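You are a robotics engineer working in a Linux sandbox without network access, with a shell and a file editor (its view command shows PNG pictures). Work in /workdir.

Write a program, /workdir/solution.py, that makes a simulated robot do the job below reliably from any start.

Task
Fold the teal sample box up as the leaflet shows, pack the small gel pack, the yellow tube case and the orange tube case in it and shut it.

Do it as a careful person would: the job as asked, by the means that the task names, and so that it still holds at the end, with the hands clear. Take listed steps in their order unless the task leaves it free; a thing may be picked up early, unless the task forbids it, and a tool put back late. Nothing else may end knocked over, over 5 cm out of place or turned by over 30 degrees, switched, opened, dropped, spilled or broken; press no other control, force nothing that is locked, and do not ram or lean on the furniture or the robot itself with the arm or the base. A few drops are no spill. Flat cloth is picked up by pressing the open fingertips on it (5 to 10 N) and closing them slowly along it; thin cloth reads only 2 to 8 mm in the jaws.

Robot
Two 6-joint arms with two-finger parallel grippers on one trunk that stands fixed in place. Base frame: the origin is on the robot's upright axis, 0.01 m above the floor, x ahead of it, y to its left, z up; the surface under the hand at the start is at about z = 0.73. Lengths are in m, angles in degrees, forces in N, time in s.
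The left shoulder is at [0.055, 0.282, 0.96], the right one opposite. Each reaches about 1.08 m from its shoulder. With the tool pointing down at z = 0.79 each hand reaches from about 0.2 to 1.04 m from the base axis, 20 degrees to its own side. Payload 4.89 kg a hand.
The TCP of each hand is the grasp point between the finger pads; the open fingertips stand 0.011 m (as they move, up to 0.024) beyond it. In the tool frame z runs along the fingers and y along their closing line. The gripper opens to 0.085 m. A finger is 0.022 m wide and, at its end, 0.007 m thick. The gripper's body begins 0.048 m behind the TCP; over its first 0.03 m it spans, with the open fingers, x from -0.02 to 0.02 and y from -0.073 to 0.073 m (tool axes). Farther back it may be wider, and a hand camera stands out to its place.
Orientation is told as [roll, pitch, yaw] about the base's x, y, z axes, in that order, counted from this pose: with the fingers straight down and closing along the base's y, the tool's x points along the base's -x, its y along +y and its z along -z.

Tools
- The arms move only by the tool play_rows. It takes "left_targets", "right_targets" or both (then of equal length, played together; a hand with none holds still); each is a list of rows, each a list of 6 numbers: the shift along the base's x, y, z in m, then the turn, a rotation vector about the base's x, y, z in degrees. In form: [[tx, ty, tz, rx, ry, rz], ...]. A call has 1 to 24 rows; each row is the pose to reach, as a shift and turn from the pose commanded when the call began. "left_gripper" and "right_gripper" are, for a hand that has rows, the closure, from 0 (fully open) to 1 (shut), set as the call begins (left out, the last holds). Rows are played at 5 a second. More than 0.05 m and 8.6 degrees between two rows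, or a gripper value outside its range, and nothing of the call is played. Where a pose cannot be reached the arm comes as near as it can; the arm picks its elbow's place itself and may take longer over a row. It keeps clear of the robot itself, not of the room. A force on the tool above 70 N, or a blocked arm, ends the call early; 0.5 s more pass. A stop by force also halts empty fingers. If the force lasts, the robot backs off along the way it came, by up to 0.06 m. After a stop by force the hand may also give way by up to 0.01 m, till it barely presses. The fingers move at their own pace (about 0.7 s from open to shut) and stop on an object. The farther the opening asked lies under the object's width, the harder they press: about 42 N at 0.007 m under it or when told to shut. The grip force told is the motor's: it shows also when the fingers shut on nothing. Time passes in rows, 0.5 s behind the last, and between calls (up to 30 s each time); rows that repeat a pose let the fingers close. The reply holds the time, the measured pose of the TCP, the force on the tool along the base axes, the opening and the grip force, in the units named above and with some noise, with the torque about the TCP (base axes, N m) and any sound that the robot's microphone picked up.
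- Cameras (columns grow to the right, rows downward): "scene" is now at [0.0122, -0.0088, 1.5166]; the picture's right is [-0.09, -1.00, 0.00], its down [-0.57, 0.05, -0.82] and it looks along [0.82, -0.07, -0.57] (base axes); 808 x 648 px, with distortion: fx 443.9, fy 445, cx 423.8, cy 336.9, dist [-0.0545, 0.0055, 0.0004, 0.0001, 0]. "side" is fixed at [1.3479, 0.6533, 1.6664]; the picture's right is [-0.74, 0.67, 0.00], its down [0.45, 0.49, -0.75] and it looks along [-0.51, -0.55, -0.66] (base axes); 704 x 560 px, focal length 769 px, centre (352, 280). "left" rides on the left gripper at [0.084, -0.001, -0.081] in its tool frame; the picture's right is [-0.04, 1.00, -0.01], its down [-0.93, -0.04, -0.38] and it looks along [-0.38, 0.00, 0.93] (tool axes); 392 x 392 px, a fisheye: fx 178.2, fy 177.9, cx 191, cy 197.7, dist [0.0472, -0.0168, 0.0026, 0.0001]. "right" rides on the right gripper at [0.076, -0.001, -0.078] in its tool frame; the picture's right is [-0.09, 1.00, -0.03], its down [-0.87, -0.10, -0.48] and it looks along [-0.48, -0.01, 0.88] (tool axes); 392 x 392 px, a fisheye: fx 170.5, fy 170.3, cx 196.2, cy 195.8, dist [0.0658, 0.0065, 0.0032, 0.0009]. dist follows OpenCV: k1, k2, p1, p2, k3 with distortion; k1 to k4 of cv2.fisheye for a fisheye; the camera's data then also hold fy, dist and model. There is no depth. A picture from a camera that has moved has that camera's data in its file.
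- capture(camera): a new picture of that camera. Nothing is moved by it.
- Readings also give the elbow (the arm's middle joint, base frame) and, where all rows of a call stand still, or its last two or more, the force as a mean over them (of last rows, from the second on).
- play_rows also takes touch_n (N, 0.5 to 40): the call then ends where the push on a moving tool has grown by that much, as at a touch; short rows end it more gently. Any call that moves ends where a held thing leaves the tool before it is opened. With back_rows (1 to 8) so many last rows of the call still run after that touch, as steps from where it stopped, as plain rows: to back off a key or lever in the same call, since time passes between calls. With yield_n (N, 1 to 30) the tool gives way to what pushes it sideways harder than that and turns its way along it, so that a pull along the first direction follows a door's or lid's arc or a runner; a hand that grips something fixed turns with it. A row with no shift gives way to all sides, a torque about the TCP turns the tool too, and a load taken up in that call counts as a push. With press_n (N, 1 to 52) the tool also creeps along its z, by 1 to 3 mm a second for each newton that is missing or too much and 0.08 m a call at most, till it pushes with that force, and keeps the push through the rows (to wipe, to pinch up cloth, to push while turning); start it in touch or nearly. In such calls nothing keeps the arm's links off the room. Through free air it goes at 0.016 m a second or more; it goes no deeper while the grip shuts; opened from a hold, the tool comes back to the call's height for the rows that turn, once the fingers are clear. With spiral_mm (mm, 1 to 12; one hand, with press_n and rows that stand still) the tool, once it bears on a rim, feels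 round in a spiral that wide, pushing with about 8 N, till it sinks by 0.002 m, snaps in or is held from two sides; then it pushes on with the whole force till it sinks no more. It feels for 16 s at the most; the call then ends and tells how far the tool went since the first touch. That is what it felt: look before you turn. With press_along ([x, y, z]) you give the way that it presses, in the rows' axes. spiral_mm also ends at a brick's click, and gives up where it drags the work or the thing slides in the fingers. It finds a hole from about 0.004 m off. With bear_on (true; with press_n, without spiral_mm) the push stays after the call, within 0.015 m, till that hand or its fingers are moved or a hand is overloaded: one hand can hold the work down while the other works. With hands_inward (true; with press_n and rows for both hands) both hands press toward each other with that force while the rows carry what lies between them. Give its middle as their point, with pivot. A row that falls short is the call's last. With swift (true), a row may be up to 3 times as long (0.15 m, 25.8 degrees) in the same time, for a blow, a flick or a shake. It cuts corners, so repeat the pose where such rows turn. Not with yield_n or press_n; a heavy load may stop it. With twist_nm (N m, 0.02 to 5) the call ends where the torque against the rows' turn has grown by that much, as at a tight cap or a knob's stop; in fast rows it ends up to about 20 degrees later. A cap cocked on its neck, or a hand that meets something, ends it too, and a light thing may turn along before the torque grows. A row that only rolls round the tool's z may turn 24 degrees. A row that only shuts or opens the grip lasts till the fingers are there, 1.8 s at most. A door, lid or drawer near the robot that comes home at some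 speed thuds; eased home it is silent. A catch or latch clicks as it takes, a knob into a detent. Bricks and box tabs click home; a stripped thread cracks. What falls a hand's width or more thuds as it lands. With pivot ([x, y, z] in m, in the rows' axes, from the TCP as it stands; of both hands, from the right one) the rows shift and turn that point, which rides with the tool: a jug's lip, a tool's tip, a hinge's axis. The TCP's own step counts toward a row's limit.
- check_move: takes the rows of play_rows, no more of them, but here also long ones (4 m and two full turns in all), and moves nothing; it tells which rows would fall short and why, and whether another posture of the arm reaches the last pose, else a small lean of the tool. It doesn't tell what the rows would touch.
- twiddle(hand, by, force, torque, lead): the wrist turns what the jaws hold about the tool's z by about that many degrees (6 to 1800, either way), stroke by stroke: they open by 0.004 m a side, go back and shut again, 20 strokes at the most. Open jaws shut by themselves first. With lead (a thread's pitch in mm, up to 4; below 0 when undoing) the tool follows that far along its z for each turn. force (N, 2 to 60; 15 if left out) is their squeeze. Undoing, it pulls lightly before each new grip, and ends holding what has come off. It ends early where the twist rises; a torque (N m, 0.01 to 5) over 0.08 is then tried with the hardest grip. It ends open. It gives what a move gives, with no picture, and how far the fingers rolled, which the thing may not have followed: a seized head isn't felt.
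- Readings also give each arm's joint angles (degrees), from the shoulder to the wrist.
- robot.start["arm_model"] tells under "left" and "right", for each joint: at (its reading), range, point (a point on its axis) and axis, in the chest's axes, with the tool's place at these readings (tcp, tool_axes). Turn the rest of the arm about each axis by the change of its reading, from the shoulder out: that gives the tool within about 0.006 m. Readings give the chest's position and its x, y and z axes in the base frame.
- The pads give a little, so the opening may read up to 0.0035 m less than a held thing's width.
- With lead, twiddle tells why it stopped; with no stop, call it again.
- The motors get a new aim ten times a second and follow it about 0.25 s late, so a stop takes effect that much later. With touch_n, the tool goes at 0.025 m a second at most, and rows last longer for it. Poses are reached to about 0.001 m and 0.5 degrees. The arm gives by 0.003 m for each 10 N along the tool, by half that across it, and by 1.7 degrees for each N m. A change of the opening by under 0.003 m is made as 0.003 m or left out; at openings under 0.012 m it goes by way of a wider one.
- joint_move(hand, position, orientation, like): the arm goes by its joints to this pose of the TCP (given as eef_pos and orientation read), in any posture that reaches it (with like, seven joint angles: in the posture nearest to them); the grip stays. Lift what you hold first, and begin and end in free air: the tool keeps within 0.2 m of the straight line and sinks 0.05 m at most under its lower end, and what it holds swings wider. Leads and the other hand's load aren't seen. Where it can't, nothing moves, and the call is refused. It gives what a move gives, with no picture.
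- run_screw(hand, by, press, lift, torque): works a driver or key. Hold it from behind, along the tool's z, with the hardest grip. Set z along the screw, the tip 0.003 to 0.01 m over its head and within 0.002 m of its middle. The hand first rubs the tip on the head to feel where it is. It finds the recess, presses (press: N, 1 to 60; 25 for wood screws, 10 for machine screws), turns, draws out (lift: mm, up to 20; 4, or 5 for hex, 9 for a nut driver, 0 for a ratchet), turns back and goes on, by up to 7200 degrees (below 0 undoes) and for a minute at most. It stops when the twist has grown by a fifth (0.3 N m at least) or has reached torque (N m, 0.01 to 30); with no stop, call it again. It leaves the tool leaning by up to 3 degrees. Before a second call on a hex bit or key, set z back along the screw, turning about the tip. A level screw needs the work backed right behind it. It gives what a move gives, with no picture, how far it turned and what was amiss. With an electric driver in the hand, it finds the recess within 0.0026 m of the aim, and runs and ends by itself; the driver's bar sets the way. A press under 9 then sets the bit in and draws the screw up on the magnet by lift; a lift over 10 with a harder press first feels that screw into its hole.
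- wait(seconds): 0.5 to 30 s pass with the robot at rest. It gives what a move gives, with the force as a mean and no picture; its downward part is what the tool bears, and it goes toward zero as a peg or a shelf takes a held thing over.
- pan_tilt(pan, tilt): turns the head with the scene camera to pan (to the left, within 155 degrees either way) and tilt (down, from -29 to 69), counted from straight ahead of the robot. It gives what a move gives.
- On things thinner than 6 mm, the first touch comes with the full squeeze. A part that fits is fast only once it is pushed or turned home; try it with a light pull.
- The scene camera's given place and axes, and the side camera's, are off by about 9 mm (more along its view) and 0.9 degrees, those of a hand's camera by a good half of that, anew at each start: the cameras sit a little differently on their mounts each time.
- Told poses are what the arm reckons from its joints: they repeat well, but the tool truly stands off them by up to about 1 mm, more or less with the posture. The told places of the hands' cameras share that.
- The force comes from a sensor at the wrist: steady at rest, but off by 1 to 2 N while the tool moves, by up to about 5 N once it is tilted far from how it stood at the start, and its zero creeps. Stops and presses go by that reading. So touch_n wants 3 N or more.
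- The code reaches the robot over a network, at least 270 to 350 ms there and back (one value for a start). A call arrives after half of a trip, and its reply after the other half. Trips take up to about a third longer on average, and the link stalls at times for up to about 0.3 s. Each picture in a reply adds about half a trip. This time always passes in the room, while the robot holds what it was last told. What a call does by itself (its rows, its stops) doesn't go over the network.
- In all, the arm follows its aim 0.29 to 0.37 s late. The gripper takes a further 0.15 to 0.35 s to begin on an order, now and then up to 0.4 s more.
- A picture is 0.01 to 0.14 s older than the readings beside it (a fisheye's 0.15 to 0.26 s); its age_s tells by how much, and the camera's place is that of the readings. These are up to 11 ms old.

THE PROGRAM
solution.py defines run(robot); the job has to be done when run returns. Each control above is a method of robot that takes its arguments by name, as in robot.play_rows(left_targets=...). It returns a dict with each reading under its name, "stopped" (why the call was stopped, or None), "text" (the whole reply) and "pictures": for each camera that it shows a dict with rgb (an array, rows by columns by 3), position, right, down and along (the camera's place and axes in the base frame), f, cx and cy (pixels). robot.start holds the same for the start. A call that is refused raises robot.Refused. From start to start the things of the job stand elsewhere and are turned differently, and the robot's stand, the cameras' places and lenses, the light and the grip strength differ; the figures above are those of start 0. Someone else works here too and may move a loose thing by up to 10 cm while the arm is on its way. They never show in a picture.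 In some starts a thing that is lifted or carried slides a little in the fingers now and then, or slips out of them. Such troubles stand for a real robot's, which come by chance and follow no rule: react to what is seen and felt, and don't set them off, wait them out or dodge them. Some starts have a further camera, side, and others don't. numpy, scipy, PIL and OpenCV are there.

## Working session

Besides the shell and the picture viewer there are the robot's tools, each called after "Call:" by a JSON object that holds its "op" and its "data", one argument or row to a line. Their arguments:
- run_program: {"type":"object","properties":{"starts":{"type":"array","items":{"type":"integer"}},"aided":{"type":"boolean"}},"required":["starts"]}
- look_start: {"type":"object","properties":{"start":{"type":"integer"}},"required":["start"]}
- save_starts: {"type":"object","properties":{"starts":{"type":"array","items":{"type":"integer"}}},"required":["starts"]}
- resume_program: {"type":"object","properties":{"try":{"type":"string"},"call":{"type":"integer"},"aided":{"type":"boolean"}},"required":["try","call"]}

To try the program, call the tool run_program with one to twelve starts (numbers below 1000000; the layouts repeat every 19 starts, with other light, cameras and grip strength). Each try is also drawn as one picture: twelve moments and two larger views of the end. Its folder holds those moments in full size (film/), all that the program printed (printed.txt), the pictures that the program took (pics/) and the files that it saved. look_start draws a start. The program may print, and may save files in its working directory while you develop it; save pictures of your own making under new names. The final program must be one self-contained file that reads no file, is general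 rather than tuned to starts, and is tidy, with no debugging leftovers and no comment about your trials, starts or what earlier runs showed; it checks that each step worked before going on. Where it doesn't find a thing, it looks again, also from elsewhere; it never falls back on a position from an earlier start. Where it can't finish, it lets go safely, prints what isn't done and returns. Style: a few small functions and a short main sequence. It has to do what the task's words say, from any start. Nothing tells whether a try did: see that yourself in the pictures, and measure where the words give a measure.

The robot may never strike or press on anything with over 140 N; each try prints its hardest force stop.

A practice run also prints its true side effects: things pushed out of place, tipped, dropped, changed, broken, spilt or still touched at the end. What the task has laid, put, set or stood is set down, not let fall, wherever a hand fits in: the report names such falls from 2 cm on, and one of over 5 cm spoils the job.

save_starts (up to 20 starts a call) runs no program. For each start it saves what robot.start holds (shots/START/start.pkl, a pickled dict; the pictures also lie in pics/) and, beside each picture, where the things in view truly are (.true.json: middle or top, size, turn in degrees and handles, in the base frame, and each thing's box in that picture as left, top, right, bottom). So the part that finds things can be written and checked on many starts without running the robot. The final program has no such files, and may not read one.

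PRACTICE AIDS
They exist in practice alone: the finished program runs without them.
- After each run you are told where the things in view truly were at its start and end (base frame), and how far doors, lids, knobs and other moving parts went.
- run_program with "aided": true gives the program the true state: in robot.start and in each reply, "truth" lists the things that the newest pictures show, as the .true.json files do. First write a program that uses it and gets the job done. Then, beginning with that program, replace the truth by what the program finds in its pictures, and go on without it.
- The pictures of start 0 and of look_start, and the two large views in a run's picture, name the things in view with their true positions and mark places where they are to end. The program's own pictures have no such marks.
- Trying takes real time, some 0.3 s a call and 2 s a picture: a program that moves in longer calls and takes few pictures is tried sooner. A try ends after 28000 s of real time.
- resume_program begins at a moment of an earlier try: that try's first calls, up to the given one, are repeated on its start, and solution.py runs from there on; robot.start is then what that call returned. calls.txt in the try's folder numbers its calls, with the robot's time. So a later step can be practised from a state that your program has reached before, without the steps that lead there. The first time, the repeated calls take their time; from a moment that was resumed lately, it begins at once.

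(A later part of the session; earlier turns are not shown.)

Call:
{"op": "run_program", "data": {
  "starts": [68,69,70,71,72,73,74,75],
  "aided": true
}}

```text
start 68: the program ran to its end; ended at 651 s after 311 calls; force stops 0; side effects: none; picture: runs/058_start68/film.png
truly, at the start (base frame, m): teal sample box middle [0.657, 0.036, 0.736], turned -111.0 degrees; small gel pack middle [0.616, 0.276, 0.744]; teal sample box inside top [0.659, 0.035, 0.737], turned -111.0 degrees; yellow tube case middle [0.667, -0.175, 0.744], turned -117.0 degrees; orange tube case middle [0.824, -0.179, 0.744], turned -91.0 degrees; teal lab t-shirt middle [0.814, 0.513, 0.78], its own corners (two of the hem, then the upper outer ends) [[0.844, 0.615, 0.736], [0.83, 0.582, 0.736], [0.763, 0.605, 0.765], [0.777, 0.605, 0.738]], the middle of its top edge [0.799, 0.453, 0.813], 12% lying open; teal sample box right side middle [0.617, -0.071, 0.736], turned to 0.0 degrees (shut 90.0, open 0.0); teal sample box right front ear middle [0.536, -0.04, 0.736], turned to -0.0 degrees (shut 90.0, open 0.0); teal sample box right back ear middle [0.695, -0.1, 0.736], turned to 0.0 degrees (shut 90.0, open 0.0); teal sample box left front ear middle [0.617, 0.173, 0.736], turned to -0.0 degrees (shut 90.0, open 0.0); teal sample box left side middle [0.698, 0.143, 0.736], turned to 0.0 degrees (shut 90.0, open 0.0); teal sample box front wall middle [0.579, 0.066, 0.736], turned to -0.0 degrees (shut 90.0, open 0.0); teal sample box right lid wing middle [0.776, -0.119, 0.736], turned to 0.0 degrees (shut 90.0, open 0.0); teal sample box wall top middle [0.554, 0.075, 0.736], turned to -0.0 degrees (shut 90.0, open 0.0); teal sample box left back ear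 middle [0.776, 0.113, 0.736], turned to 0.0 degrees (shut 90.0, open 0.0); teal sample box inner wall middle [0.531, 0.084, 0.736], turned to 0.0 degrees (shut 90.0, open 0.0)
truly, at the end (base frame, m): teal sample box middle [0.598, 0.06, 0.736], turned -111.0 degrees; small gel pack middle [0.622, 0.108, 0.747]; teal sample box inside top [0.6, 0.06, 0.737], turned -111.0 degrees; yellow tube case middle [0.582, 0.005, 0.747], turned -112.0 degrees; orange tube case middle [0.602, 0.056, 0.747], turned -111.0 degrees; teal sample box left front ear middle [0.566, 0.14, 0.758], turned to 89.6 degrees (shut 90.0, open 0.0); teal sample box left side middle [0.631, 0.146, 0.758], turned to 90.3 degrees (shut 90.0, open 0.0); teal sample box left lid wing middle [0.633, 0.138, 0.765], turned to 97.1 degrees (shut 90.0, open 0.0); teal sample box wall top middle [0.543, 0.082, 0.781], turned to 88.6 degrees (shut 90.0, open 0.0); teal sample box front wall middle [0.54, 0.083, 0.758], turned to 89.3 degrees (shut 90.0, open 0.0); teal sample box lid flap middle [0.551, 0.079, 0.765], turned to 87.6 degrees (shut 90.0, open 0.0); teal sample box inner wall middle [0.547, 0.08, 0.759], turned to 90.5 degrees (shut 90.0, open 0.0); teal lab t-shirt middle [0.814, 0.513, 0.78], its own corners (two of the hem, then the upper outer ends) [[0.844, 0.615, 0.736], [0.83, 0.582, 0.736], [0.763, 0.605, 0.765], [0.777, 0.605, 0.738]], the middle of its top edge [0.799, 0.453, 0.813], 12% lying open; teal sample box lid middle [0.605, 0.058, 0.782], turned to 91.7 degrees (shut 90.0, open 0.0); teal sample box left back ear middle [0.676, 0.101, 0.758], turned to 89.4 degrees (shut 90.0, open 0.0); teal sample box right front ear middle [0.521, 0.023, 0.758], turned to 89.6 degrees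 (shut 90.0, open 0.0)
truly, parts that move: teal sample box right side turns from 90 (shut) to 0 (open) degrees: 0 at the start, 0 to 149.2 on the way, 89.7 at the end; teal sample box right front ear turns from 90 (shut) to 0 (open) degrees: -0 at the start, -39.2 to 127.2 on the way, 89.6 at the end; teal sample box right back ear turns from 90 (shut) to 0 (open) degrees: 0 at the start, -39.1 to 166 on the way, 89.4 at the end; teal sample box left front ear turns from 90 (shut) to 0 (open) degrees: -0 at the start, -30.8 to 127.9 on the way, 89.6 at the end; teal sample box left side turns from 90 (shut) to 0 (open) degrees: 0 at the start, 0 to 147.3 on the way, 90.3 at the end; teal sample box front wall turns from 90 (shut) to 0 (open) degrees: -0 at the start, -0 to 90.6 on the way, 89.3 at the end; teal sample box right lid wing turns from 90 (shut) to 0 (open) degrees: 0 at the start, 0 to 172 on the way, 96.8 at the end; teal sample box wall top turns from 90 (shut) to 0 (open) degrees: -0 at the start, -0 to 98.5 on the way, 88.6 at the end

start 69: the program ran to its end; ended at 642 s after 323 calls; force stops 0; side effects: none; picture: runs/058_start69/film.png
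truly, at the start (base frame, m): teal sample box middle [0.749, 0.023, 0.744], turned -99.0 degrees; small gel pack middle [0.726, 0.217, 0.752]; teal sample box inside top [0.751, 0.022, 0.745], turned -99.0 degrees; yellow tube case middle [0.674, -0.226, 0.752], turned -22.0 degrees; orange tube case middle [0.757, -0.266, 0.752], turned -101.0 degrees; teal sample box left front ear middle [0.68, 0.148, 0.744], turned to -0.0 degrees (shut 90.0, open 0.0); teal sample box inner wall middle [0.615, 0.043, 0.744], turned to 0.0 degrees (shut 90.0, open 0.0); teal sample box wall top middle [0.64, 0.039, 0.744], turned to -0.0 degrees (shut 90.0, open 0.0); teal sample box left side middle [0.766, 0.136, 0.744], turned to 0.0 degrees (shut 90.0, open 0.0); teal sample box front wall middle [0.666, 0.035, 0.744], turned to -0.0 degrees (shut 90.0, open 0.0); teal sample box left back ear middle [0.849, 0.123, 0.744], turned to 0.0 degrees (shut 90.0, open 0.0); teal sample box right front ear middle [0.647, -0.077, 0.744], turned to -0.0 degrees (shut 90.0, open 0.0); teal sample box back wall middle [0.833, 0.01, 0.744], turned to -0.0 degrees (shut 90.0, open 0.0); teal sample box right side middle [0.732, -0.09, 0.744], turned to 0.0 degrees (shut 90.0, open 0.0); teal sample box left lid wing middle [0.929, 0.101, 0.744], turned to 0.0 degrees (shut 90.0, open 0.0); teal sample box lid middle [0.911, -0.001, 0.744], turned to -0.0 degrees (shut 90.0, open 0.0)
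truly, at the end (base frame, m): teal sample box middle [0.686, 0.034, 0.744], turned -99.0 degrees; small gel pack middle [0.699, 0.086, 0.755]; teal sample box inside top [0.687, 0.034, 0.745], turned -99.0 degrees; yellow tube case middle [0.68, -0.023, 0.755], turned -99.0 degrees; orange tube case middle [0.689, 0.031, 0.755], turned -99.0 degrees; teal sample box left front ear middle [0.638, 0.105, 0.766], turned to 89.6 degrees (shut 90.0, open 0.0); teal sample box left side middle [0.7, 0.124, 0.767], turned to 90.3 degrees (shut 90.0, open 0.0); teal sample box left lid wing middle [0.704, 0.117, 0.772], turned to 96.3 degrees (shut 90.0, open 0.0); teal sample box wall top middle [0.628, 0.043, 0.789], turned to 83.0 degrees (shut 90.0, open 0.0); teal sample box front wall middle [0.625, 0.044, 0.767], turned to 89.4 degrees (shut 90.0, open 0.0); teal sample box inner wall middle [0.632, 0.043, 0.768], turned to 96.0 degrees (shut 90.0, open 0.0); teal sample box lid flap middle [0.636, 0.042, 0.77], turned to 86.5 degrees (shut 90.0, open 0.0); teal sample box right side middle [0.671, -0.056, 0.767], turned to 89.6 degrees (shut 90.0, open 0.0)
truly, parts that move: teal sample box left front ear turns from 90 (shut) to 0 (open) degrees: -0 at the start, -34.1 to 126.4 on the way, 89.6 at the end; teal sample box inner wall turns from 90 (shut) to 0 (open) degrees: 0 at the start, -1.5 to 109.2 on the way, 96 at the end; teal sample box wall top turns from 90 (shut) to 0 (open) degrees: -0 at the start, -0 to 98.6 on the way, 83 at the end; teal sample box left side turns from 90 (shut) to 0 (open) degrees: 0 at the start, 0 to 148 on the way, 90.3 at the end; teal sample box front wall turns from 90 (shut) to 0 (open) degrees: -0 at the start, -0 to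 90.6 on the way, 89.4 at the end; teal sample box left back ear turns from 90 (shut) to 0 (open) degrees: 0 at the start, -34.1 to 166.2 on the way, 89.4 at the end; teal sample box right front ear turns from 90 (shut) to 0 (open) degrees: -0 at the start, -42.8 to 126.8 on the way, 89.6 at the end; teal sample box back wall turns from 90 (shut) to 0 (open) degrees: -0 at the start, -0.3 to 90.6 on the way, 87.2 at the end

start 70: the program ran to its end; ended at 654 s after 324 calls; force stops 0; side effects: none; picture: runs/058_start70/film.png
truly, at the start (base frame, m): teal sample box middle [0.706, 0.144, 0.75], turned -99.0 degrees; small gel pack middle [0.651, 0.366, 0.758]; teal sample box inside top [0.708, 0.144, 0.752], turned -99.0 degrees; yellow tube case middle [0.685, -0.101, 0.759], turned 80.0 degrees; orange tube case middle [0.773, -0.074, 0.759], turned -140.0 degrees; teal sample box left front ear middle [0.637, 0.27, 0.75], turned to -0.0 degrees (shut 90.0, open 0.0); teal sample box left side middle [0.723, 0.257, 0.75], turned to 0.0 degrees (shut 90.0, open 0.0); teal sample box wall top middle [0.597, 0.161, 0.75], turned to -0.0 degrees (shut 90.0, open 0.0); teal sample box front wall middle [0.623, 0.157, 0.75], turned to -0.0 degrees (shut 90.0, open 0.0); teal sample box inner wall middle [0.572, 0.164, 0.75], turned to 0.0 degrees (shut 90.0, open 0.0); teal sample box left back ear middle [0.806, 0.245, 0.75], turned to 0.0 degrees (shut 90.0, open 0.0); teal sample box back wall middle [0.79, 0.132, 0.75], turned to -0.0 degrees (shut 90.0, open 0.0); teal sample box left lid wing middle [0.886, 0.222, 0.75], turned to 0.0 degrees (shut 90.0, open 0.0); teal sample box right side middle [0.689, 0.031, 0.75],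 turned to 0.0 degrees (shut 90.0, open 0.0); teal sample box right front ear middle [0.604, 0.044, 0.75], turned to -0.0 degrees (shut 90.0, open 0.0); teal sample box right back ear middle [0.772, 0.019, 0.75], turned to 0.0 degrees (shut 90.0, open 0.0)
truly, at the end (base frame, m): teal sample box middle [0.641, 0.151, 0.75], turned -98.0 degrees; small gel pack middle [0.655, 0.203, 0.761]; teal sample box inside top [0.643, 0.151, 0.752], turned -98.0 degrees; yellow tube case middle [0.636, 0.096, 0.762], turned 81.0 degrees; orange tube case middle [0.646, 0.149, 0.762], turned -99.0 degrees; teal sample box left front ear middle [0.593, 0.222, 0.772], turned to 89.6 degrees (shut 90.0, open 0.0); teal sample box left side middle [0.655, 0.242, 0.773], turned to 90.3 degrees (shut 90.0, open 0.0); teal sample box left lid wing middle [0.658, 0.235, 0.779], turned to 96.8 degrees (shut 90.0, open 0.0); teal sample box wall top middle [0.584, 0.16, 0.796], turned to 82.7 degrees (shut 90.0, open 0.0); teal sample box front wall middle [0.58, 0.16, 0.773], turned to 89.4 degrees (shut 90.0, open 0.0); teal sample box lid flap middle [0.592, 0.159, 0.778], turned to 87.1 degrees (shut 90.0, open 0.0); teal sample box inner wall middle [0.587, 0.159, 0.774], turned to 96.3 degrees (shut 90.0, open 0.0); teal sample box lid middle [0.649, 0.15, 0.795], turned to 92.4 degrees (shut 90.0, open 0.0); teal sample box left back ear middle [0.709, 0.208, 0.772], turned to 89.4 degrees (shut 90.0, open 0.0); teal sample box right front ear middle [0.574, 0.097, 0.773], turned to 89.6 degrees (shut 90.0, open 0.0); teal sample box back wall middle [0.703, 0.142, 0.773], turned to 87.2 degrees (shut 90.0, open 0.0)
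truly, parts that move: teal sample box left front ear turns from 90 (shut) to 0 (open) degrees: -0 at the start, -33.9 to 127.9 on the way, 89.6 at the end; teal sample box left side turns from 90 (shut) to 0 (open) degrees: 0 at the start, 0 to 148 on the way, 90.3 at the end; teal sample box wall top turns from 90 (shut) to 0 (open) degrees: -0 at the start, -0 to 98.1 on the way, 82.7 at the end; teal sample box front wall turns from 90 (shut) to 0 (open) degrees: -0 at the start, -0 to 90.6 on the way, 89.4 at the end; teal sample box inner wall turns from 90 (shut) to 0 (open) degrees: 0 at the start, -1.2 to 109 on the way, 96.3 at the end; teal sample box left back ear turns from 90 (shut) to 0 (open) degrees: 0 at the start, -33.9 to 166.8 on the way, 89.4 at the end; teal sample box back wall turns from 90 (shut) to 0 (open) degrees: -0 at the start, -0.2 to 90.6 on the way, 87.2 at the end; teal sample box left lid wing turns from 90 (shut) to 0 (open) degrees: 0 at the start, 0 to 172 on the way, 96.8 at the end

start 71: the program ran to its end; ended at 635 s after 307 calls; force stops 0; side effects: none; picture: runs/058_start71/film.png
truly, at the start (base frame, m): teal sample box middle [0.639, 0.115, 0.75], turned -94.0 degrees; small gel pack middle [0.609, 0.324, 0.757]; teal sample box inside top [0.64, 0.115, 0.751], turned -94.0 degrees; yellow tube case middle [0.737, -0.097, 0.759], turned 2.0 degrees; orange tube case middle [0.641, -0.125, 0.759], turned 129.0 degrees; teal sample box left side middle [0.647, 0.229, 0.75], turned to 0.0 degrees (shut 90.0, open 0.0); teal sample box left front ear middle [0.561, 0.235, 0.75], turned to -0.0 degrees (shut 90.0, open 0.0); teal sample box left back ear middle [0.731, 0.222, 0.75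], turned to 0.0 degrees (shut 90.0, open 0.0); teal sample box right front ear middle [0.543, 0.008, 0.75], turned to -0.0 degrees (shut 90.0, open 0.0); teal sample box right side middle [0.63, 0.001, 0.75], turned to 0.0 degrees (shut 90.0, open 0.0); teal sample box front wall middle [0.555, 0.121, 0.75], turned to -0.0 degrees (shut 90.0, open 0.0); teal sample box wall top middle [0.529, 0.123, 0.75], turned to -0.0 degrees (shut 90.0, open 0.0); teal sample box inner wall middle [0.503, 0.125, 0.75], turned to 0.0 degrees (shut 90.0, open 0.0); teal sample box back wall middle [0.723, 0.108, 0.75], turned to -0.0 degrees (shut 90.0, open 0.0); teal sample box right back ear middle [0.713, -0.005, 0.75], turned to 0.0 degrees (shut 90.0, open 0.0); teal sample box left lid wing middle [0.812, 0.205, 0.75], turned to 0.0 degrees (shut 90.0, open 0.0)
truly, at the end (base frame, m): teal sample box middle [0.572, 0.124, 0.75], turned -94.0 degrees; small gel pack middle [0.581, 0.179, 0.761]; teal sample box inside top [0.574, 0.124, 0.751], turned -94.0 degrees; yellow tube case middle [0.572, 0.069, 0.762], turned -95.0 degrees; orange tube case middle [0.577, 0.124, 0.762], turned 85.0 degrees; teal sample box left side middle [0.579, 0.215, 0.773], turned to 90.2 degrees (shut 90.0, open 0.0); teal sample box left lid wing middle [0.583, 0.208, 0.779], turned to 97.2 degrees (shut 90.0, open 0.0); teal sample box left front ear middle [0.519, 0.191, 0.772], turned to 89.6 degrees (shut 90.0, open 0.0); teal sample box wall top middle [0.514, 0.129, 0.795], turned to 86.5 degrees (shut 90.0, open 0.0); teal sample box left back ear middle [0.635, 0.185, 0.772], turned to 89.4 degrees (shut 90.0, open 0.0); teal sample box lid flap middle [0.522, 0.128, 0.777],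 turned to 87.0 degrees (shut 90.0, open 0.0); teal sample box front wall middle [0.51, 0.129, 0.773], turned to 89.3 degrees (shut 90.0, open 0.0); teal sample box inner wall middle [0.517, 0.128, 0.773], turned to 92.5 degrees (shut 90.0, open 0.0); teal sample box lid middle [0.579, 0.123, 0.795], turned to 92.5 degrees (shut 90.0, open 0.0); teal sample box back wall middle [0.634, 0.119, 0.773], turned to 87.2 degrees (shut 90.0, open 0.0); teal sample box right front ear middle [0.509, 0.066, 0.772], turned to 89.6 degrees (shut 90.0, open 0.0)
truly, parts that move: teal sample box left side turns from 90 (shut) to 0 (open) degrees: 0 at the start, 0 to 148.9 on the way, 90.2 at the end; teal sample box left front ear turns from 90 (shut) to 0 (open) degrees: -0 at the start, -37.9 to 128.4 on the way, 89.6 at the end; teal sample box left back ear turns from 90 (shut) to 0 (open) degrees: 0 at the start, -37.8 to 167.3 on the way, 89.4 at the end; teal sample box right front ear turns from 90 (shut) to 0 (open) degrees: -0 at the start, -44.5 to 125.5 on the way, 89.6 at the end; teal sample box right side turns from 90 (shut) to 0 (open) degrees: 0 at the start, 0 to 150.5 on the way, 90.1 at the end; teal sample box front wall turns from 90 (shut) to 0 (open) degrees: -0 at the start, -0 to 90.6 on the way, 89.3 at the end; teal sample box wall top turns from 90 (shut) to 0 (open) degrees: -0 at the start, -0 to 98.6 on the way, 86.5 at the end; teal sample box inner wall turns from 90 (shut) to 0 (open) degrees: 0 at the start, -1 to 108.9 on the way, 92.5 at the end

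start 72: the program ran to its end; ended at 612 s after 304 calls; force stops 0; side effects: none; picture: runs/058_start72/film.png
truly, at the start (base frame, m): teal sample box middle [0.592, 0.093, 0.747], turned -78.0 degrees; small gel pack middle [0.558, 0.314, 0.755]; teal sample box inside top [0.594, 0.094, 0.749], turned -78.0 degrees; yellow tube case middle [0.74, -0.157, 0.756], turned -3.0 degrees; orange tube case middle [0.627, -0.159, 0.756], turned -73.0 degrees; teal sample box right front ear middle [0.531, -0.036, 0.747], turned to -0.0 degrees (shut 90.0, open 0.0); teal sample box right side middle [0.616, -0.018, 0.747], turned to 0.0 degrees (shut 90.0, open 0.0); teal sample box left front ear middle [0.484, 0.187, 0.747], turned to -0.0 degrees (shut 90.0, open 0.0); teal sample box left side middle [0.568, 0.205, 0.747], turned to 0.0 degrees (shut 90.0, open 0.0); teal sample box right back ear middle [0.697, -0.001, 0.747], turned to 0.0 degrees (shut 90.0, open 0.0); teal sample box left back ear middle [0.65, 0.222, 0.747], turned to 0.0 degrees (shut 90.0, open 0.0); teal sample box front wall middle [0.51, 0.076, 0.747], turned to -0.0 degrees (shut 90.0, open 0.0); teal sample box wall top middle [0.484, 0.07, 0.747], turned to -0.0 degrees (shut 90.0, open 0.0); teal sample box inner wall middle [0.459, 0.065, 0.747], turned to 0.0 degrees (shut 90.0, open 0.0); teal sample box back wall middle [0.674, 0.111, 0.747], turned to -0.0 degrees (shut 90.0, open 0.0); teal sample box left lid wing middle [0.733, 0.229, 0.747], turned to 0.0 degrees (shut 90.0, open 0.0)
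truly, at the end (base frame, m): teal sample box middle [0.528, 0.076, 0.747], turned -78.0 degrees; small gel pack middle [0.521, 0.131, 0.758]; teal sample box inside top [0.53, 0.077, 0.749], turned -78.0 degrees; yellow tube case middle [0.544, 0.023, 0.759], turned -78.0 degrees; orange tube case middle [0.533, 0.074, 0.759], turned -78.0 degrees; teal sample box left side middle [0.508, 0.166, 0.77], turned to 89.9 degrees (shut 90.0, open 0.0); teal sample box left lid wing middle [0.514, 0.16, 0.776], turned to 97.2 degrees (shut 90.0, open 0.0); teal sample box left back ear middle [0.571, 0.154, 0.77], turned to 89.4 degrees (shut 90.0, open 0.0); teal sample box left front ear middle [0.457, 0.125, 0.77], turned to 89.6 degrees (shut 90.0, open 0.0); teal sample box lid middle [0.535, 0.078, 0.793], turned to 92.5 degrees (shut 90.0, open 0.0); teal lab t-shirt middle [0.778, 0.548, 0.792], its own corners (two of the hem, then the upper outer ends) [[0.811, 0.648, 0.747], [0.796, 0.616, 0.747], [0.73, 0.641, 0.776], [0.744, 0.641, 0.75]], the middle of its top edge [0.761, 0.488, 0.824], 12% lying open; teal sample box wall top middle [0.471, 0.064, 0.793], turned to 84.9 degrees (shut 90.0, open 0.0); teal sample box back wall middle [0.589, 0.09, 0.77], turned to 87.2 degrees (shut 90.0, open 0.0); teal sample box lid flap middle [0.479, 0.066, 0.775], turned to 87.0 degrees (shut 90.0, open 0.0); teal sample box inner wall middle [0.475, 0.065, 0.771], turned to 94.2 degrees (shut 90.0, open 0.0); teal sample box front wall middle [0.468, 0.063, 0.77], turned to 89.4 degrees (shut 90.0, open 0.0)
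truly, parts that move: teal sample box right front ear turns from 90 (shut) to 0 (open) degrees: -0 at the start, -44.5 to 126.9 on the way, 89.6 at the end; teal sample box right side turns from 90 (shut) to 0 (open) degrees: 0 at the start, 0 to 150.6 on the way, 90.4 at the end; teal sample box left front ear turns from 90 (shut) to 0 (open) degrees: -0 at the start, -46.9 to 127.2 on the way, 89.6 at the end; teal sample box left side turns from 90 (shut) to 0 (open) degrees: 0 at the start, 0 to 151.2 on the way, 89.9 at the end; teal sample box right back ear turns from 90 (shut) to 0 (open) degrees: 0 at the start, -44.5 to 166.4 on the way, 89.4 at the end; teal sample box left back ear turns from 90 (shut) to 0 (open) degrees: 0 at the start, -46.9 to 166.4 on the way, 89.4 at the end; teal sample box front wall turns from 90 (shut) to 0 (open) degrees: -0 at the start, -0 to 90.6 on the way, 89.4 at the end; teal sample box wall top turns from 90 (shut) to 0 (open) degrees: -0 at the start, -0 to 98.3 on the way, 84.9 at the end

start 73: the program ran to its end; ended at 670 s after 339 calls; force stops 0; side effects: none; picture: runs/058_start73/film.png
truly, at the start (base frame, m): teal sample box middle [0.651, 0.208, 0.747], turned -64.0 degrees; small gel pack middle [0.617, 0.404, 0.756]; teal sample box inside top [0.652, 0.208, 0.749], turned -64.0 degrees; yellow tube case middle [0.751, -0.049, 0.757], turned -169.0 degrees; orange tube case middle [0.577, -0.072, 0.757], turned 55.0 degrees; teal sample box left back ear middle [0.676, 0.347, 0.747], turned to 0.0 degrees (shut 90.0, open 0.0); teal sample box left lid wing middle [0.754, 0.374, 0.747], turned to 0.0 degrees (shut 90.0, open 0.0); teal sample box right front ear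 middle [0.623, 0.067, 0.747], turned to -0.0 degrees (shut 90.0, open 0.0); teal sample box left side middle [0.601, 0.31, 0.747], turned to 0.0 degrees (shut 90.0, open 0.0); teal lab t-shirt middle [0.81, 0.644, 0.792], its own corners (two of the hem, then the upper outer ends) [[0.842, 0.745, 0.748], [0.827, 0.713, 0.747], [0.761, 0.736, 0.776], [0.775, 0.736, 0.75]], the middle of its top edge [0.795, 0.584, 0.825], 12% lying open; teal sample box lid middle [0.797, 0.28, 0.747], turned to -0.0 degrees (shut 90.0, open 0.0); teal sample box back wall middle [0.726, 0.245, 0.747], turned to -0.0 degrees (shut 90.0, open 0.0); teal sample box lid flap middle [0.864, 0.312, 0.747], turned to 0.0 degrees (shut 90.0, open 0.0); teal sample box inner wall middle [0.529, 0.148, 0.747], turned to 0.0 degrees (shut 90.0, open 0.0); teal sample box left front ear middle [0.523, 0.272, 0.747], turned to -0.0 degrees (shut 90.0, open 0.0); teal sample box right side middle [0.701, 0.105, 0.747], turned to 0.0 degrees (shut 90.0, open 0.0)
truly, at the end (base frame, m): teal sample box middle [0.593, 0.173, 0.747], turned -64.0 degrees; small gel pack middle [0.573, 0.222, 0.759]; teal sample box inside top [0.594, 0.174, 0.749], turned -64.0 degrees; yellow tube case middle [0.622, 0.123, 0.76], turned 116.0 degrees; orange tube case middle [0.599, 0.17, 0.76], turned -64.0 degrees; teal sample box left lid wing middle [0.559, 0.252, 0.775], turned to 96.6 degrees (shut 90.0, open 0.0); teal sample box left side middle [0.552, 0.255, 0.77], turned to 90.0 degrees (shut 90.0, open 0.0); teal sample box left back ear middle [0.616, 0.258, 0.77], turned to 89.4 degrees (shut 90.0, open 0.0); teal sample box left front ear middle [0.513, 0.204, 0.77], turned to 89.6 degrees (shut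 90.0, open 0.0); teal sample box lid middle [0.599, 0.176, 0.792], turned to 93.4 degrees (shut 90.0, open 0.0); teal sample box wall top middle [0.54, 0.147, 0.793], turned to 82.9 degrees (shut 90.0, open 0.0); teal sample box lid flap middle [0.548, 0.151, 0.773], turned to 86.1 degrees (shut 90.0, open 0.0); teal sample box inner wall middle [0.544, 0.149, 0.771], turned to 96.2 degrees (shut 90.0, open 0.0); teal sample box front wall middle [0.537, 0.146, 0.77], turned to 89.4 degrees (shut 90.0, open 0.0); teal sample box back wall middle [0.649, 0.201, 0.77], turned to 87.3 degrees (shut 90.0, open 0.0); teal sample box right front ear middle [0.568, 0.091, 0.77], turned to 89.6 degrees (shut 90.0, open 0.0)
truly, parts that move: teal sample box left back ear turns from 90 (shut) to 0 (open) degrees: 0 at the start, -44 to 165.6 on the way, 89.4 at the end; teal sample box left lid wing turns from 90 (shut) to 0 (open) degrees: 0 at the start, 0 to 172 on the way, 96.6 at the end; teal sample box right front ear turns from 90 (shut) to 0 (open) degrees: -0 at the start, -39 to 125.6 on the way, 89.6 at the end; teal sample box left side turns from 90 (shut) to 0 (open) degrees: 0 at the start, 0 to 150.4 on the way, 90 at the end; teal sample box lid turns from 90 (shut) to 0 (open) degrees: -0 at the start, -0.2 to 93.4 on the way, 93.4 at the end; teal sample box back wall turns from 90 (shut) to 0 (open) degrees: -0 at the start, -0.3 to 90.6 on the way, 87.3 at the end; teal sample box lid flap turns from 90 (shut) to 0 (open) degrees: 0 at the start, 0 to 113.1 on the way, 86.1 at the end; teal sample box inner wall turns from 90 (shut) to 0 (open) degrees: 0 at the start, -0.9 to 108.7 on the way, 96.2 at the end

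start 74: the program ran to its end; ended at 618 s after 304 calls; force stops 0; side effects: none; picture: runs/058_start74/film.png
truly, at the start (base frame, m): teal sample box middle [0.707, 0.027, 0.749], turned -74.0 degrees; small gel pack middle [0.628, 0.237, 0.757]; teal sample box inside top [0.709, 0.027, 0.75], turned -74.0 degrees; yellow tube case middle [0.647, -0.21, 0.758], turned -172.0 degrees; orange tube case middle [0.801, -0.181, 0.758], turned -18.0 degrees; teal sample box right front ear middle [0.656, -0.107, 0.749], turned to -0.0 degrees (shut 90.0, open 0.0); teal sample box left front ear middle [0.592, 0.112, 0.749], turned to -0.0 degrees (shut 90.0, open 0.0); teal sample box right side middle [0.739, -0.083, 0.749], turned to 0.0 degrees (shut 90.0, open 0.0); teal sample box left side middle [0.675, 0.136, 0.749], turned to 0.0 degrees (shut 90.0, open 0.0); teal sample box right back ear middle [0.82, -0.059, 0.749], turned to 0.0 degrees (shut 90.0, open 0.0); teal sample box wall top middle [0.602, -0.004, 0.749], turned to -0.0 degrees (shut 90.0, open 0.0); teal sample box inner wall middle [0.577, -0.011, 0.749], turned to 0.0 degrees (shut 90.0, open 0.0); teal sample box front wall middle [0.626, 0.003, 0.749], turned to -0.0 degrees (shut 90.0, open 0.0); teal sample box left back ear middle [0.756, 0.16, 0.749], turned to 0.0 degrees (shut 90.0, open 0.0)
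truly, at the end (base frame, m): teal sample box middle [0.643, 0.007, 0.749], turned -73.0 degrees; small gel pack middle [0.631, 0.059, 0.76]; teal sample box inside top [0.644, 0.008, 0.75], turned -73.0 degrees; yellow tube case middle [0.662, -0.046, 0.761], turned 107.0 degrees; orange tube case middle [0.648, 0.007, 0.761], turned -73.0 degrees; teal sample box left side middle [0.616, 0.095, 0.772], turned to 89.9 degrees (shut 90.0, open 0.0); teal sample box left lid wing middle [0.622, 0.09, 0.778], turned to 97.0 degrees (shut 90.0, open 0.0); teal sample box right front ear middle [0.605, -0.07, 0.771], turned to 89.6 degrees (shut 90.0, open 0.0); teal lab t-shirt middle [0.835, 0.47, 0.793], its own corners (two of the hem, then the upper outer ends) [[0.871, 0.569, 0.749], [0.855, 0.537, 0.749], [0.79, 0.565, 0.778], [0.804, 0.564, 0.751]], the middle of its top edge [0.816, 0.41, 0.826], 12% lying open; teal sample box left front ear middle [0.568, 0.05, 0.772], turned to 89.6 degrees (shut 90.0, open 0.0); teal sample box left back ear middle [0.679, 0.087, 0.771], turned to 89.4 degrees (shut 90.0, open 0.0); teal sample box right side middle [0.669, -0.08, 0.772], turned to 90.5 degrees (shut 90.0, open 0.0); teal sample box right lid wing middle [0.672, -0.073, 0.778], turned to 97.1 degrees (shut 90.0, open 0.0); teal sample box wall top middle [0.587, -0.01, 0.794], turned to 85.6 degrees (shut 90.0, open 0.0)
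truly, parts that move: teal sample box right front ear turns from 90 (shut) to 0 (open) degrees: -0 at the start, -36.5 to 127.3 on the way, 89.6 at the end; teal sample box left front ear turns from 90 (shut) to 0 (open) degrees: -0 at the start, -41.3 to 127.5 on the way, 89.6 at the end; teal sample box right side turns from 90 (shut) to 0 (open) degrees: 0 at the start, 0 to 148.6 on the way, 90.5 at the end; teal sample box left side turns from 90 (shut) to 0 (open) degrees: 0 at the start, 0 to 149.7 on the way, 89.9 at the end; teal sample box right back ear turns from 90 (shut) to 0 (open) degrees: 0 at the start, -36.4 to 165.7 on the way, 89.4 at the end; teal sample box wall top turns from 90 (shut) to 0 (open) degrees: -0 at the start, -0 to 98.3 on the way, 85.6 at the end; teal sample box inner wall turns from 90 (shut) to 0 (open) degrees: 0 at the start, -1.5 to 109.2 on the way, 93.5 at the end; teal sample box front wall turns from 90 (shut) to 0 (open) degrees: -0 at the start, -0 to 90.6 on the way, 89.4 at the end

start 75: the program ran to its end; ended at 193 s after 94 calls; force stops 0; side effects: none; picture: runs/058_start75/film.png
truly, at the start (base frame, m): teal sample box middle [0.693, 0.144, 0.739], turned -84.0 degrees; small gel pack middle [0.621, 0.329, 0.748]; teal sample box inside top [0.694, 0.144, 0.741], turned -84.0 degrees; yellow tube case middle [0.623, -0.169, 0.748], turned -8.0 degrees; orange tube case middle [0.76, -0.146, 0.748], turned 113.0 degrees; teal sample box left front ear middle [0.594, 0.247, 0.739], turned to -0.0 degrees (shut 90.0, open 0.0); teal sample box left side middle [0.68, 0.257, 0.739], turned to 0.0 degrees (shut 90.0, open 0.0); teal sample box wall top middle [0.583, 0.131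, 0.739], turned to -0.0 degrees (shut 90.0, open 0.0); teal sample box front wall middle [0.609, 0.134, 0.739], turned to -0.0 degrees (shut 90.0, open 0.0); teal sample box inner wall middle [0.558, 0.128, 0.739], turned to 0.0 degrees (shut 90.0, open 0.0); teal sample box left back ear middle [0.763, 0.266, 0.739], turned to 0.0 degrees (shut 90.0, open 0.0); teal sample box back wall middle [0.776, 0.153, 0.739], turned to -0.0 degrees (shut 90.0, open 0.0); teal sample box left lid wing middle [0.846, 0.265, 0.739], turned to 0.0 degrees (shut 90.0, open 0.0); teal sample box right front ear middle [0.619, 0.021, 0.739], turned to -0.0 degrees (shut 90.0, open 0.0); teal sample box right side middle [0.705, 0.03, 0.739], turned to 0.0 degrees (shut 90.0, open 0.0); teal sample box lid middle [0.855, 0.162, 0.739], turned to -0.0 degrees (shut 90.0, open 0.0)
truly, at the end (base frame, m): teal sample box middle [0.692, 0.143, 0.739], turned -84.0 degrees; small gel pack middle [0.621, 0.329, 0.748]; teal sample box inside top [0.694, 0.143, 0.741], turned -84.0 degrees; yellow tube case middle [0.623, -0.169, 0.748], turned -8.0 degrees; orange tube case middle [0.76, -0.146, 0.748], turned 113.0 degrees; teal sample box left front ear middle [0.594, 0.247, 0.739], turned to 0.0 degrees (shut 90.0, open 0.0); teal sample box left side middle [0.68, 0.256, 0.739], turned to 0.0 degrees (shut 90.0, open 0.0); teal sample box inner wall middle [0.557, 0.129, 0.739], turned to -0.0 degrees (shut 90.0, open 0.0); teal sample box wall top middle [0.583, 0.131, 0.739], turned to -0.0 degrees (shut 90.0, open 0.0); teal sample box front wall middle [0.608, 0.134, 0.739], turned to 0.0 degrees (shut 90.0, open 0.0); teal sample box left back ear middle [0.763, 0.265, 0.739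], turned to 0.1 degrees (shut 90.0, open 0.0); teal lab t-shirt middle [0.841, 0.547, 0.783], its own corners (two of the hem, then the upper outer ends) [[0.881, 0.645, 0.739], [0.864, 0.614, 0.739], [0.8, 0.643, 0.768], [0.813, 0.642, 0.742]], the middle of its top edge [0.821, 0.488, 0.816], 12% lying open; teal sample box right front ear middle [0.617, 0.035, 0.761], turned to -11.2 degrees (shut 90.0, open 0.0)
truly, parts that move: teal sample box left front ear turns from 90 (shut) to 0 (open) degrees: -0 at the start, -0 to -0 on the way, 0 at the end; teal sample box left side turns from 90 (shut) to 0 (open) degrees: 0 at the start, 0 to 0 on the way, 0 at the end; teal sample box wall top turns from 90 (shut) to 0 (open) degrees: -0 at the start, -0 to -0 on the way, -0 at the end; teal sample box front wall turns from 90 (shut) to 0 (open) degrees: -0 at the start, -0 to -0 on the way, 0 at the end; teal sample box inner wall turns from 90 (shut) to 0 (open) degrees: 0 at the start, 0 to 0 on the way, -0 at the end; teal sample box left back ear turns from 90 (shut) to 0 (open) degrees: 0 at the start, 0 to 0.1 on the way, 0.1 at the end; teal sample box back wall turns from 90 (shut) to 0 (open) degrees: -0 at the start, -0 to -0 on the way, 0 at the end; teal sample box left lid wing turns from 90 (shut) to 0 (open) degrees: 0 at the start, 0 to 0 on the way, -0 at the end
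Stopped in fold_box: a panel does not come up.
Not done: folding the box, packing it, shutting it.
```

```bash
cd /workdir && python3 dev/margins.py '058_*'; cut -c1-170 runs/058_start75/log.txt
```

```text
058_start68 {'lift_edge': 8}
058_start69 {}
058_start70 {'pack_one/grip': 4}
058_start71 {}
058_start72 {}
058_start73 {'pack_one/grip': 4}
058_start74 {}
058_start75 {'crease': 1}
lift_edge [0.5 0.7 0.7 0.8 0.8 0.8] median 14.2 max 20.3
crease [3.7 3.9 4.4 4.4 4.6 4.6] median 8.0 max 11.4
fold_ear [6.4 6.6 7.3 7.3 7.3 7.6] median 8.9 max 15.2
fold_back_wall [4.9 6.1 6.7 7.2 7.2 7.6] median 7.2 max 7.9
press_lid [0.2 0.3 0.5 0.5 0.7 0.7] median 0.5 max 0.7
up -142 max [0.01 0.1  0.2  0.16 0.05 0.3  0.7 ]
up -118 max [0.   0.07 0.13 0.13 0.24 0.31 0.26]
  4.8 park L(-220 400 225) F(-0.6 0.2 0.2) R(-220 -400 225) F(0.3 0.5 0.2) box(-7 144 4) y6 t0 
 10.2 survey L(-0 -1 50) F(0.2 0.4 0.2) box(-56 -6 4) y0 t0 
 14.6 survey L(0 -0 5) F(0.2 0.2 0.9)   stopped in row 18 (left hand): touch on the row's lin
 16.3 survey/rise L(-0 -0 75) F(0.4 0.2 -0.1) box(-56 -6 2) y0 t0 
 19.5 park L(-242 271 223) F(-0.1 0.3 -0.1) R(-325 -525 223) F(-0.1 -0.3 0.3)  
 24.2 survey L(49 145 150) F(0.0 0.2 -0.3) R(50 -144 150) F(-0.5 0.1 0.3)  
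 30.2 survey L(49 145 150) F(-0.2 0.3 -0.3) R(50 -145 151) F(0.0 0.1 -0.2)  
      fit True 52+90/142 45+51/106 7+14/26 35+68/103 1+29/36 moved (-26.0 -24.2 11.3) ERR (30.2 -17.7 -0.5 10.9) (146.5 -62.8 42.2 -1.8 -7.4 -9.1) (-16.4 4.8 11.2 -0.3 4.
 36.5 park L(-153 331 223) F(-0.3 -0.1 0.3) R(-391 -432 224) F(0.2 0.3 -0.1) box(-26 24 2) y-11 t0 
      spot scene sma (-50 193) y-6 75x42.6 ERR (7.6 29.2 11.0)
      spot scene yel (-104 -307) y75 76x37.6 ERR (28.6 93.4 11.0) y-9.9 (34 73 20)
      spot scene ora (35 -298) y18 80x39.2 ERR (-71.9 49.1 11.0) y-12.0 (34 73 20)
 42.8 hold/bear L(-0 5 7) F(-1.2 -5.3 43.5)  
 45.0 fold_sides/rise R(-392 -431 225) F(0.2 0.4 0.0)  
 48.6 look_from_aside R(0 -160 101) F(-0.4 -0.1 -0.2)  
      fit True 38+22/60 0+0/1 0+0/0 moved (0.1 0.0 -0.1) ERR (30.2 -18.2 -0.5 10.8)
 52.5 lift_edge R(0 -156 1) F(-2.7 -1.6 5.3) box(-26 23 2) y-11 t0 
 54.3 lift_edge R(1 -141 1) F(-0.9 -2.9 4.3) box(-26 23 2) y-10 t0 
 55.7 lift_edge R(1 -135 1) F(-0.2 -3.2 5.1)  
 57.0 lift_edge R(1 -131 1) F(-1.9 -7.6 5.4)  
 59.2 lift_edge R(3 -111 39) F(4.5 -12.1 10.1) box(-27 25 2) y-10 t0 RS55
 62.2 lift_edge/felt R(-0 -136 23) F(0.4 0.6 0.2)  RS27
      felt (-3.77 12.16 -9.80)
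 73.6 crease R(2 -56 23) F(1.2 -5.3 9.0)  RS145 RFE-26 RBE-26
 77.4 crease/felt R(0 -121 36) F(0.1 0.4 0.3)  RS86 RFE-11 RBE-11
      felt (-1.57 5.41 -8.90)
 80.2 crease R(-0 -122 76) F(-0.2 0.8 0.0)  
 83.6 hold/bear R(0 -32 8) F(0.7 5.5 37.2)  
 86.7 fold_sides/rise L(-1 7 77) F(0.2 -0.1 0.3)  
 88.8 look_from_aside L(-0 161 100) F(0.4 -0.1 0.2)  
      fit True 39+24/63 11+0/14 0+0/0 moved (0.1 1.8 0.3) ERR (30.0 -17.5 -0.5 10.9)
 92.7 lift_edge L(0 155 3) F(-3.9 2.4 11.8) box(-27 23 2) y-10 t0 
 94.5 lift_edge L(2 143 3) F(-0.1 7.1 12.1)  
 95.9 lift_edge L(2 137 3) F(0.7 6.4 12.2)  
 97.2 lift_edge L(1 132 3) F(0.4 6.4 11.4) box(-26 23 2) y-10 t0 
 99.4 lift_edge L(0 107 32) F(0.2 0.6 -0.2)  
102.4 lift_edge/felt L(-0 137 23) F(0.0 0.1 -0.2) box(-26 23 2) y-11 t0 
      felt (-0.46 -0.80 0.40)
106.6 lift_edge L(0 156 3) F(-4.0 3.2 12.9) box(-26 22 2) y-11 t0 
109.2 lift_edge L(2 127 3) F(-0.4 6.2 11.3)  
110.5 lift_edge L(2 122 3) F(0.7 6.3 11.6)  
111.9 lift_edge L(1 117 3) F(0.5 7.3 12.5)  
114.1 lift_edge L(0 92 32) F(-0.4 0.2 -0.4)  
117.1 lift_edge/felt L(1 121 23) F(-0.1 0.1 0.0)  
      felt (0.49 -0.78 0.00)
121.3 lift_edge L(0 155 3) F(-4.3 2.8 12.9)  
124.7 lift_edge L(2 112 3) F(-0.7 7.0 12.3)  
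126.0 lift_edge L(2 107 3) F(0.2 6.3 12.2)  
127.4 lift_edge L(2 102 3) F(1.2 6.3 11.9)  
129.6 lift_edge L(0 77 32) F(0.3 1.0 -0.4)  
132.6 lift_edge/felt L(0 107 22) F(-0.4 0.2 0.0)  
      felt (-0.18 -0.57 0.50)
136.8 lift_edge L(0 155 3) F(-4.1 2.6 13.6)  
141.0 lift_edge L(2 97 3) F(-0.2 7.1 12.1) box(-25 21 2) y-11 t0 
142.3 lift_edge L(2 92 3) F(0.7 5.8 11.2)  
143.7 lift_edge L(2 87 3) F(0.1 6.6 11.9)  
145.9 lift_edge L(0 62 32) F(0.1 0.2 -1.0)  
148.9 lift_edge/felt L(0 92 22) F(0.2 0.4 0.0)  
      felt (0.16 0.16 0.50)
153.1 lift_edge L(0 156 3) F(-4.7 3.1 13.1)  
157.9 lift_edge L(2 82 3) F(0.4 7.5 12.3)  
159.2 lift_edge L(2 77 3) F(0.3 6.5 11.9)  
160.6 lift_edge L(2 72 3) F(1.2 6.1 11.2)  
162.8 lift_edge L(-0 47 32) F(-0.2 0.5 -0.1)  
165.8 lift_edge/felt L(1 77 23) F(-0.4 -0.2 0.5)  
      felt (-0.27 -0.86 1.00)
170.2 lift_edge L(0 155 3) F(-4.2 3.0 13.1)  
175.8 lift_edge L(2 67 3) F(1.2 6.2 11.3)  
177.1 lift_edge L(2 61 3) F(0.2 5.5 11.4)  
178.5 lift_edge L(2 56 3) F(0.8 6.7 11.9)  
180.7 lift_edge L(0 31 32) F(0.1 0.4 0.0)  
183.7 lift_edge/felt L(0 61 23) F(-0.5 -0.0 0.2)  
      felt (-0.56 -0.77 0.40)
188.8 lift_hands L(0 61 142) F(-0.2 0.7 -0.3) R(1 -36 127) F(-0.0 -0.1 -0.1) box(-27 21 2) y-11 t0 
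192.8 park L(-152 330 223) F(-0.2 0.1 0.0) R(-393 -432 223) F(0.3 0.5 -0.1)  
```

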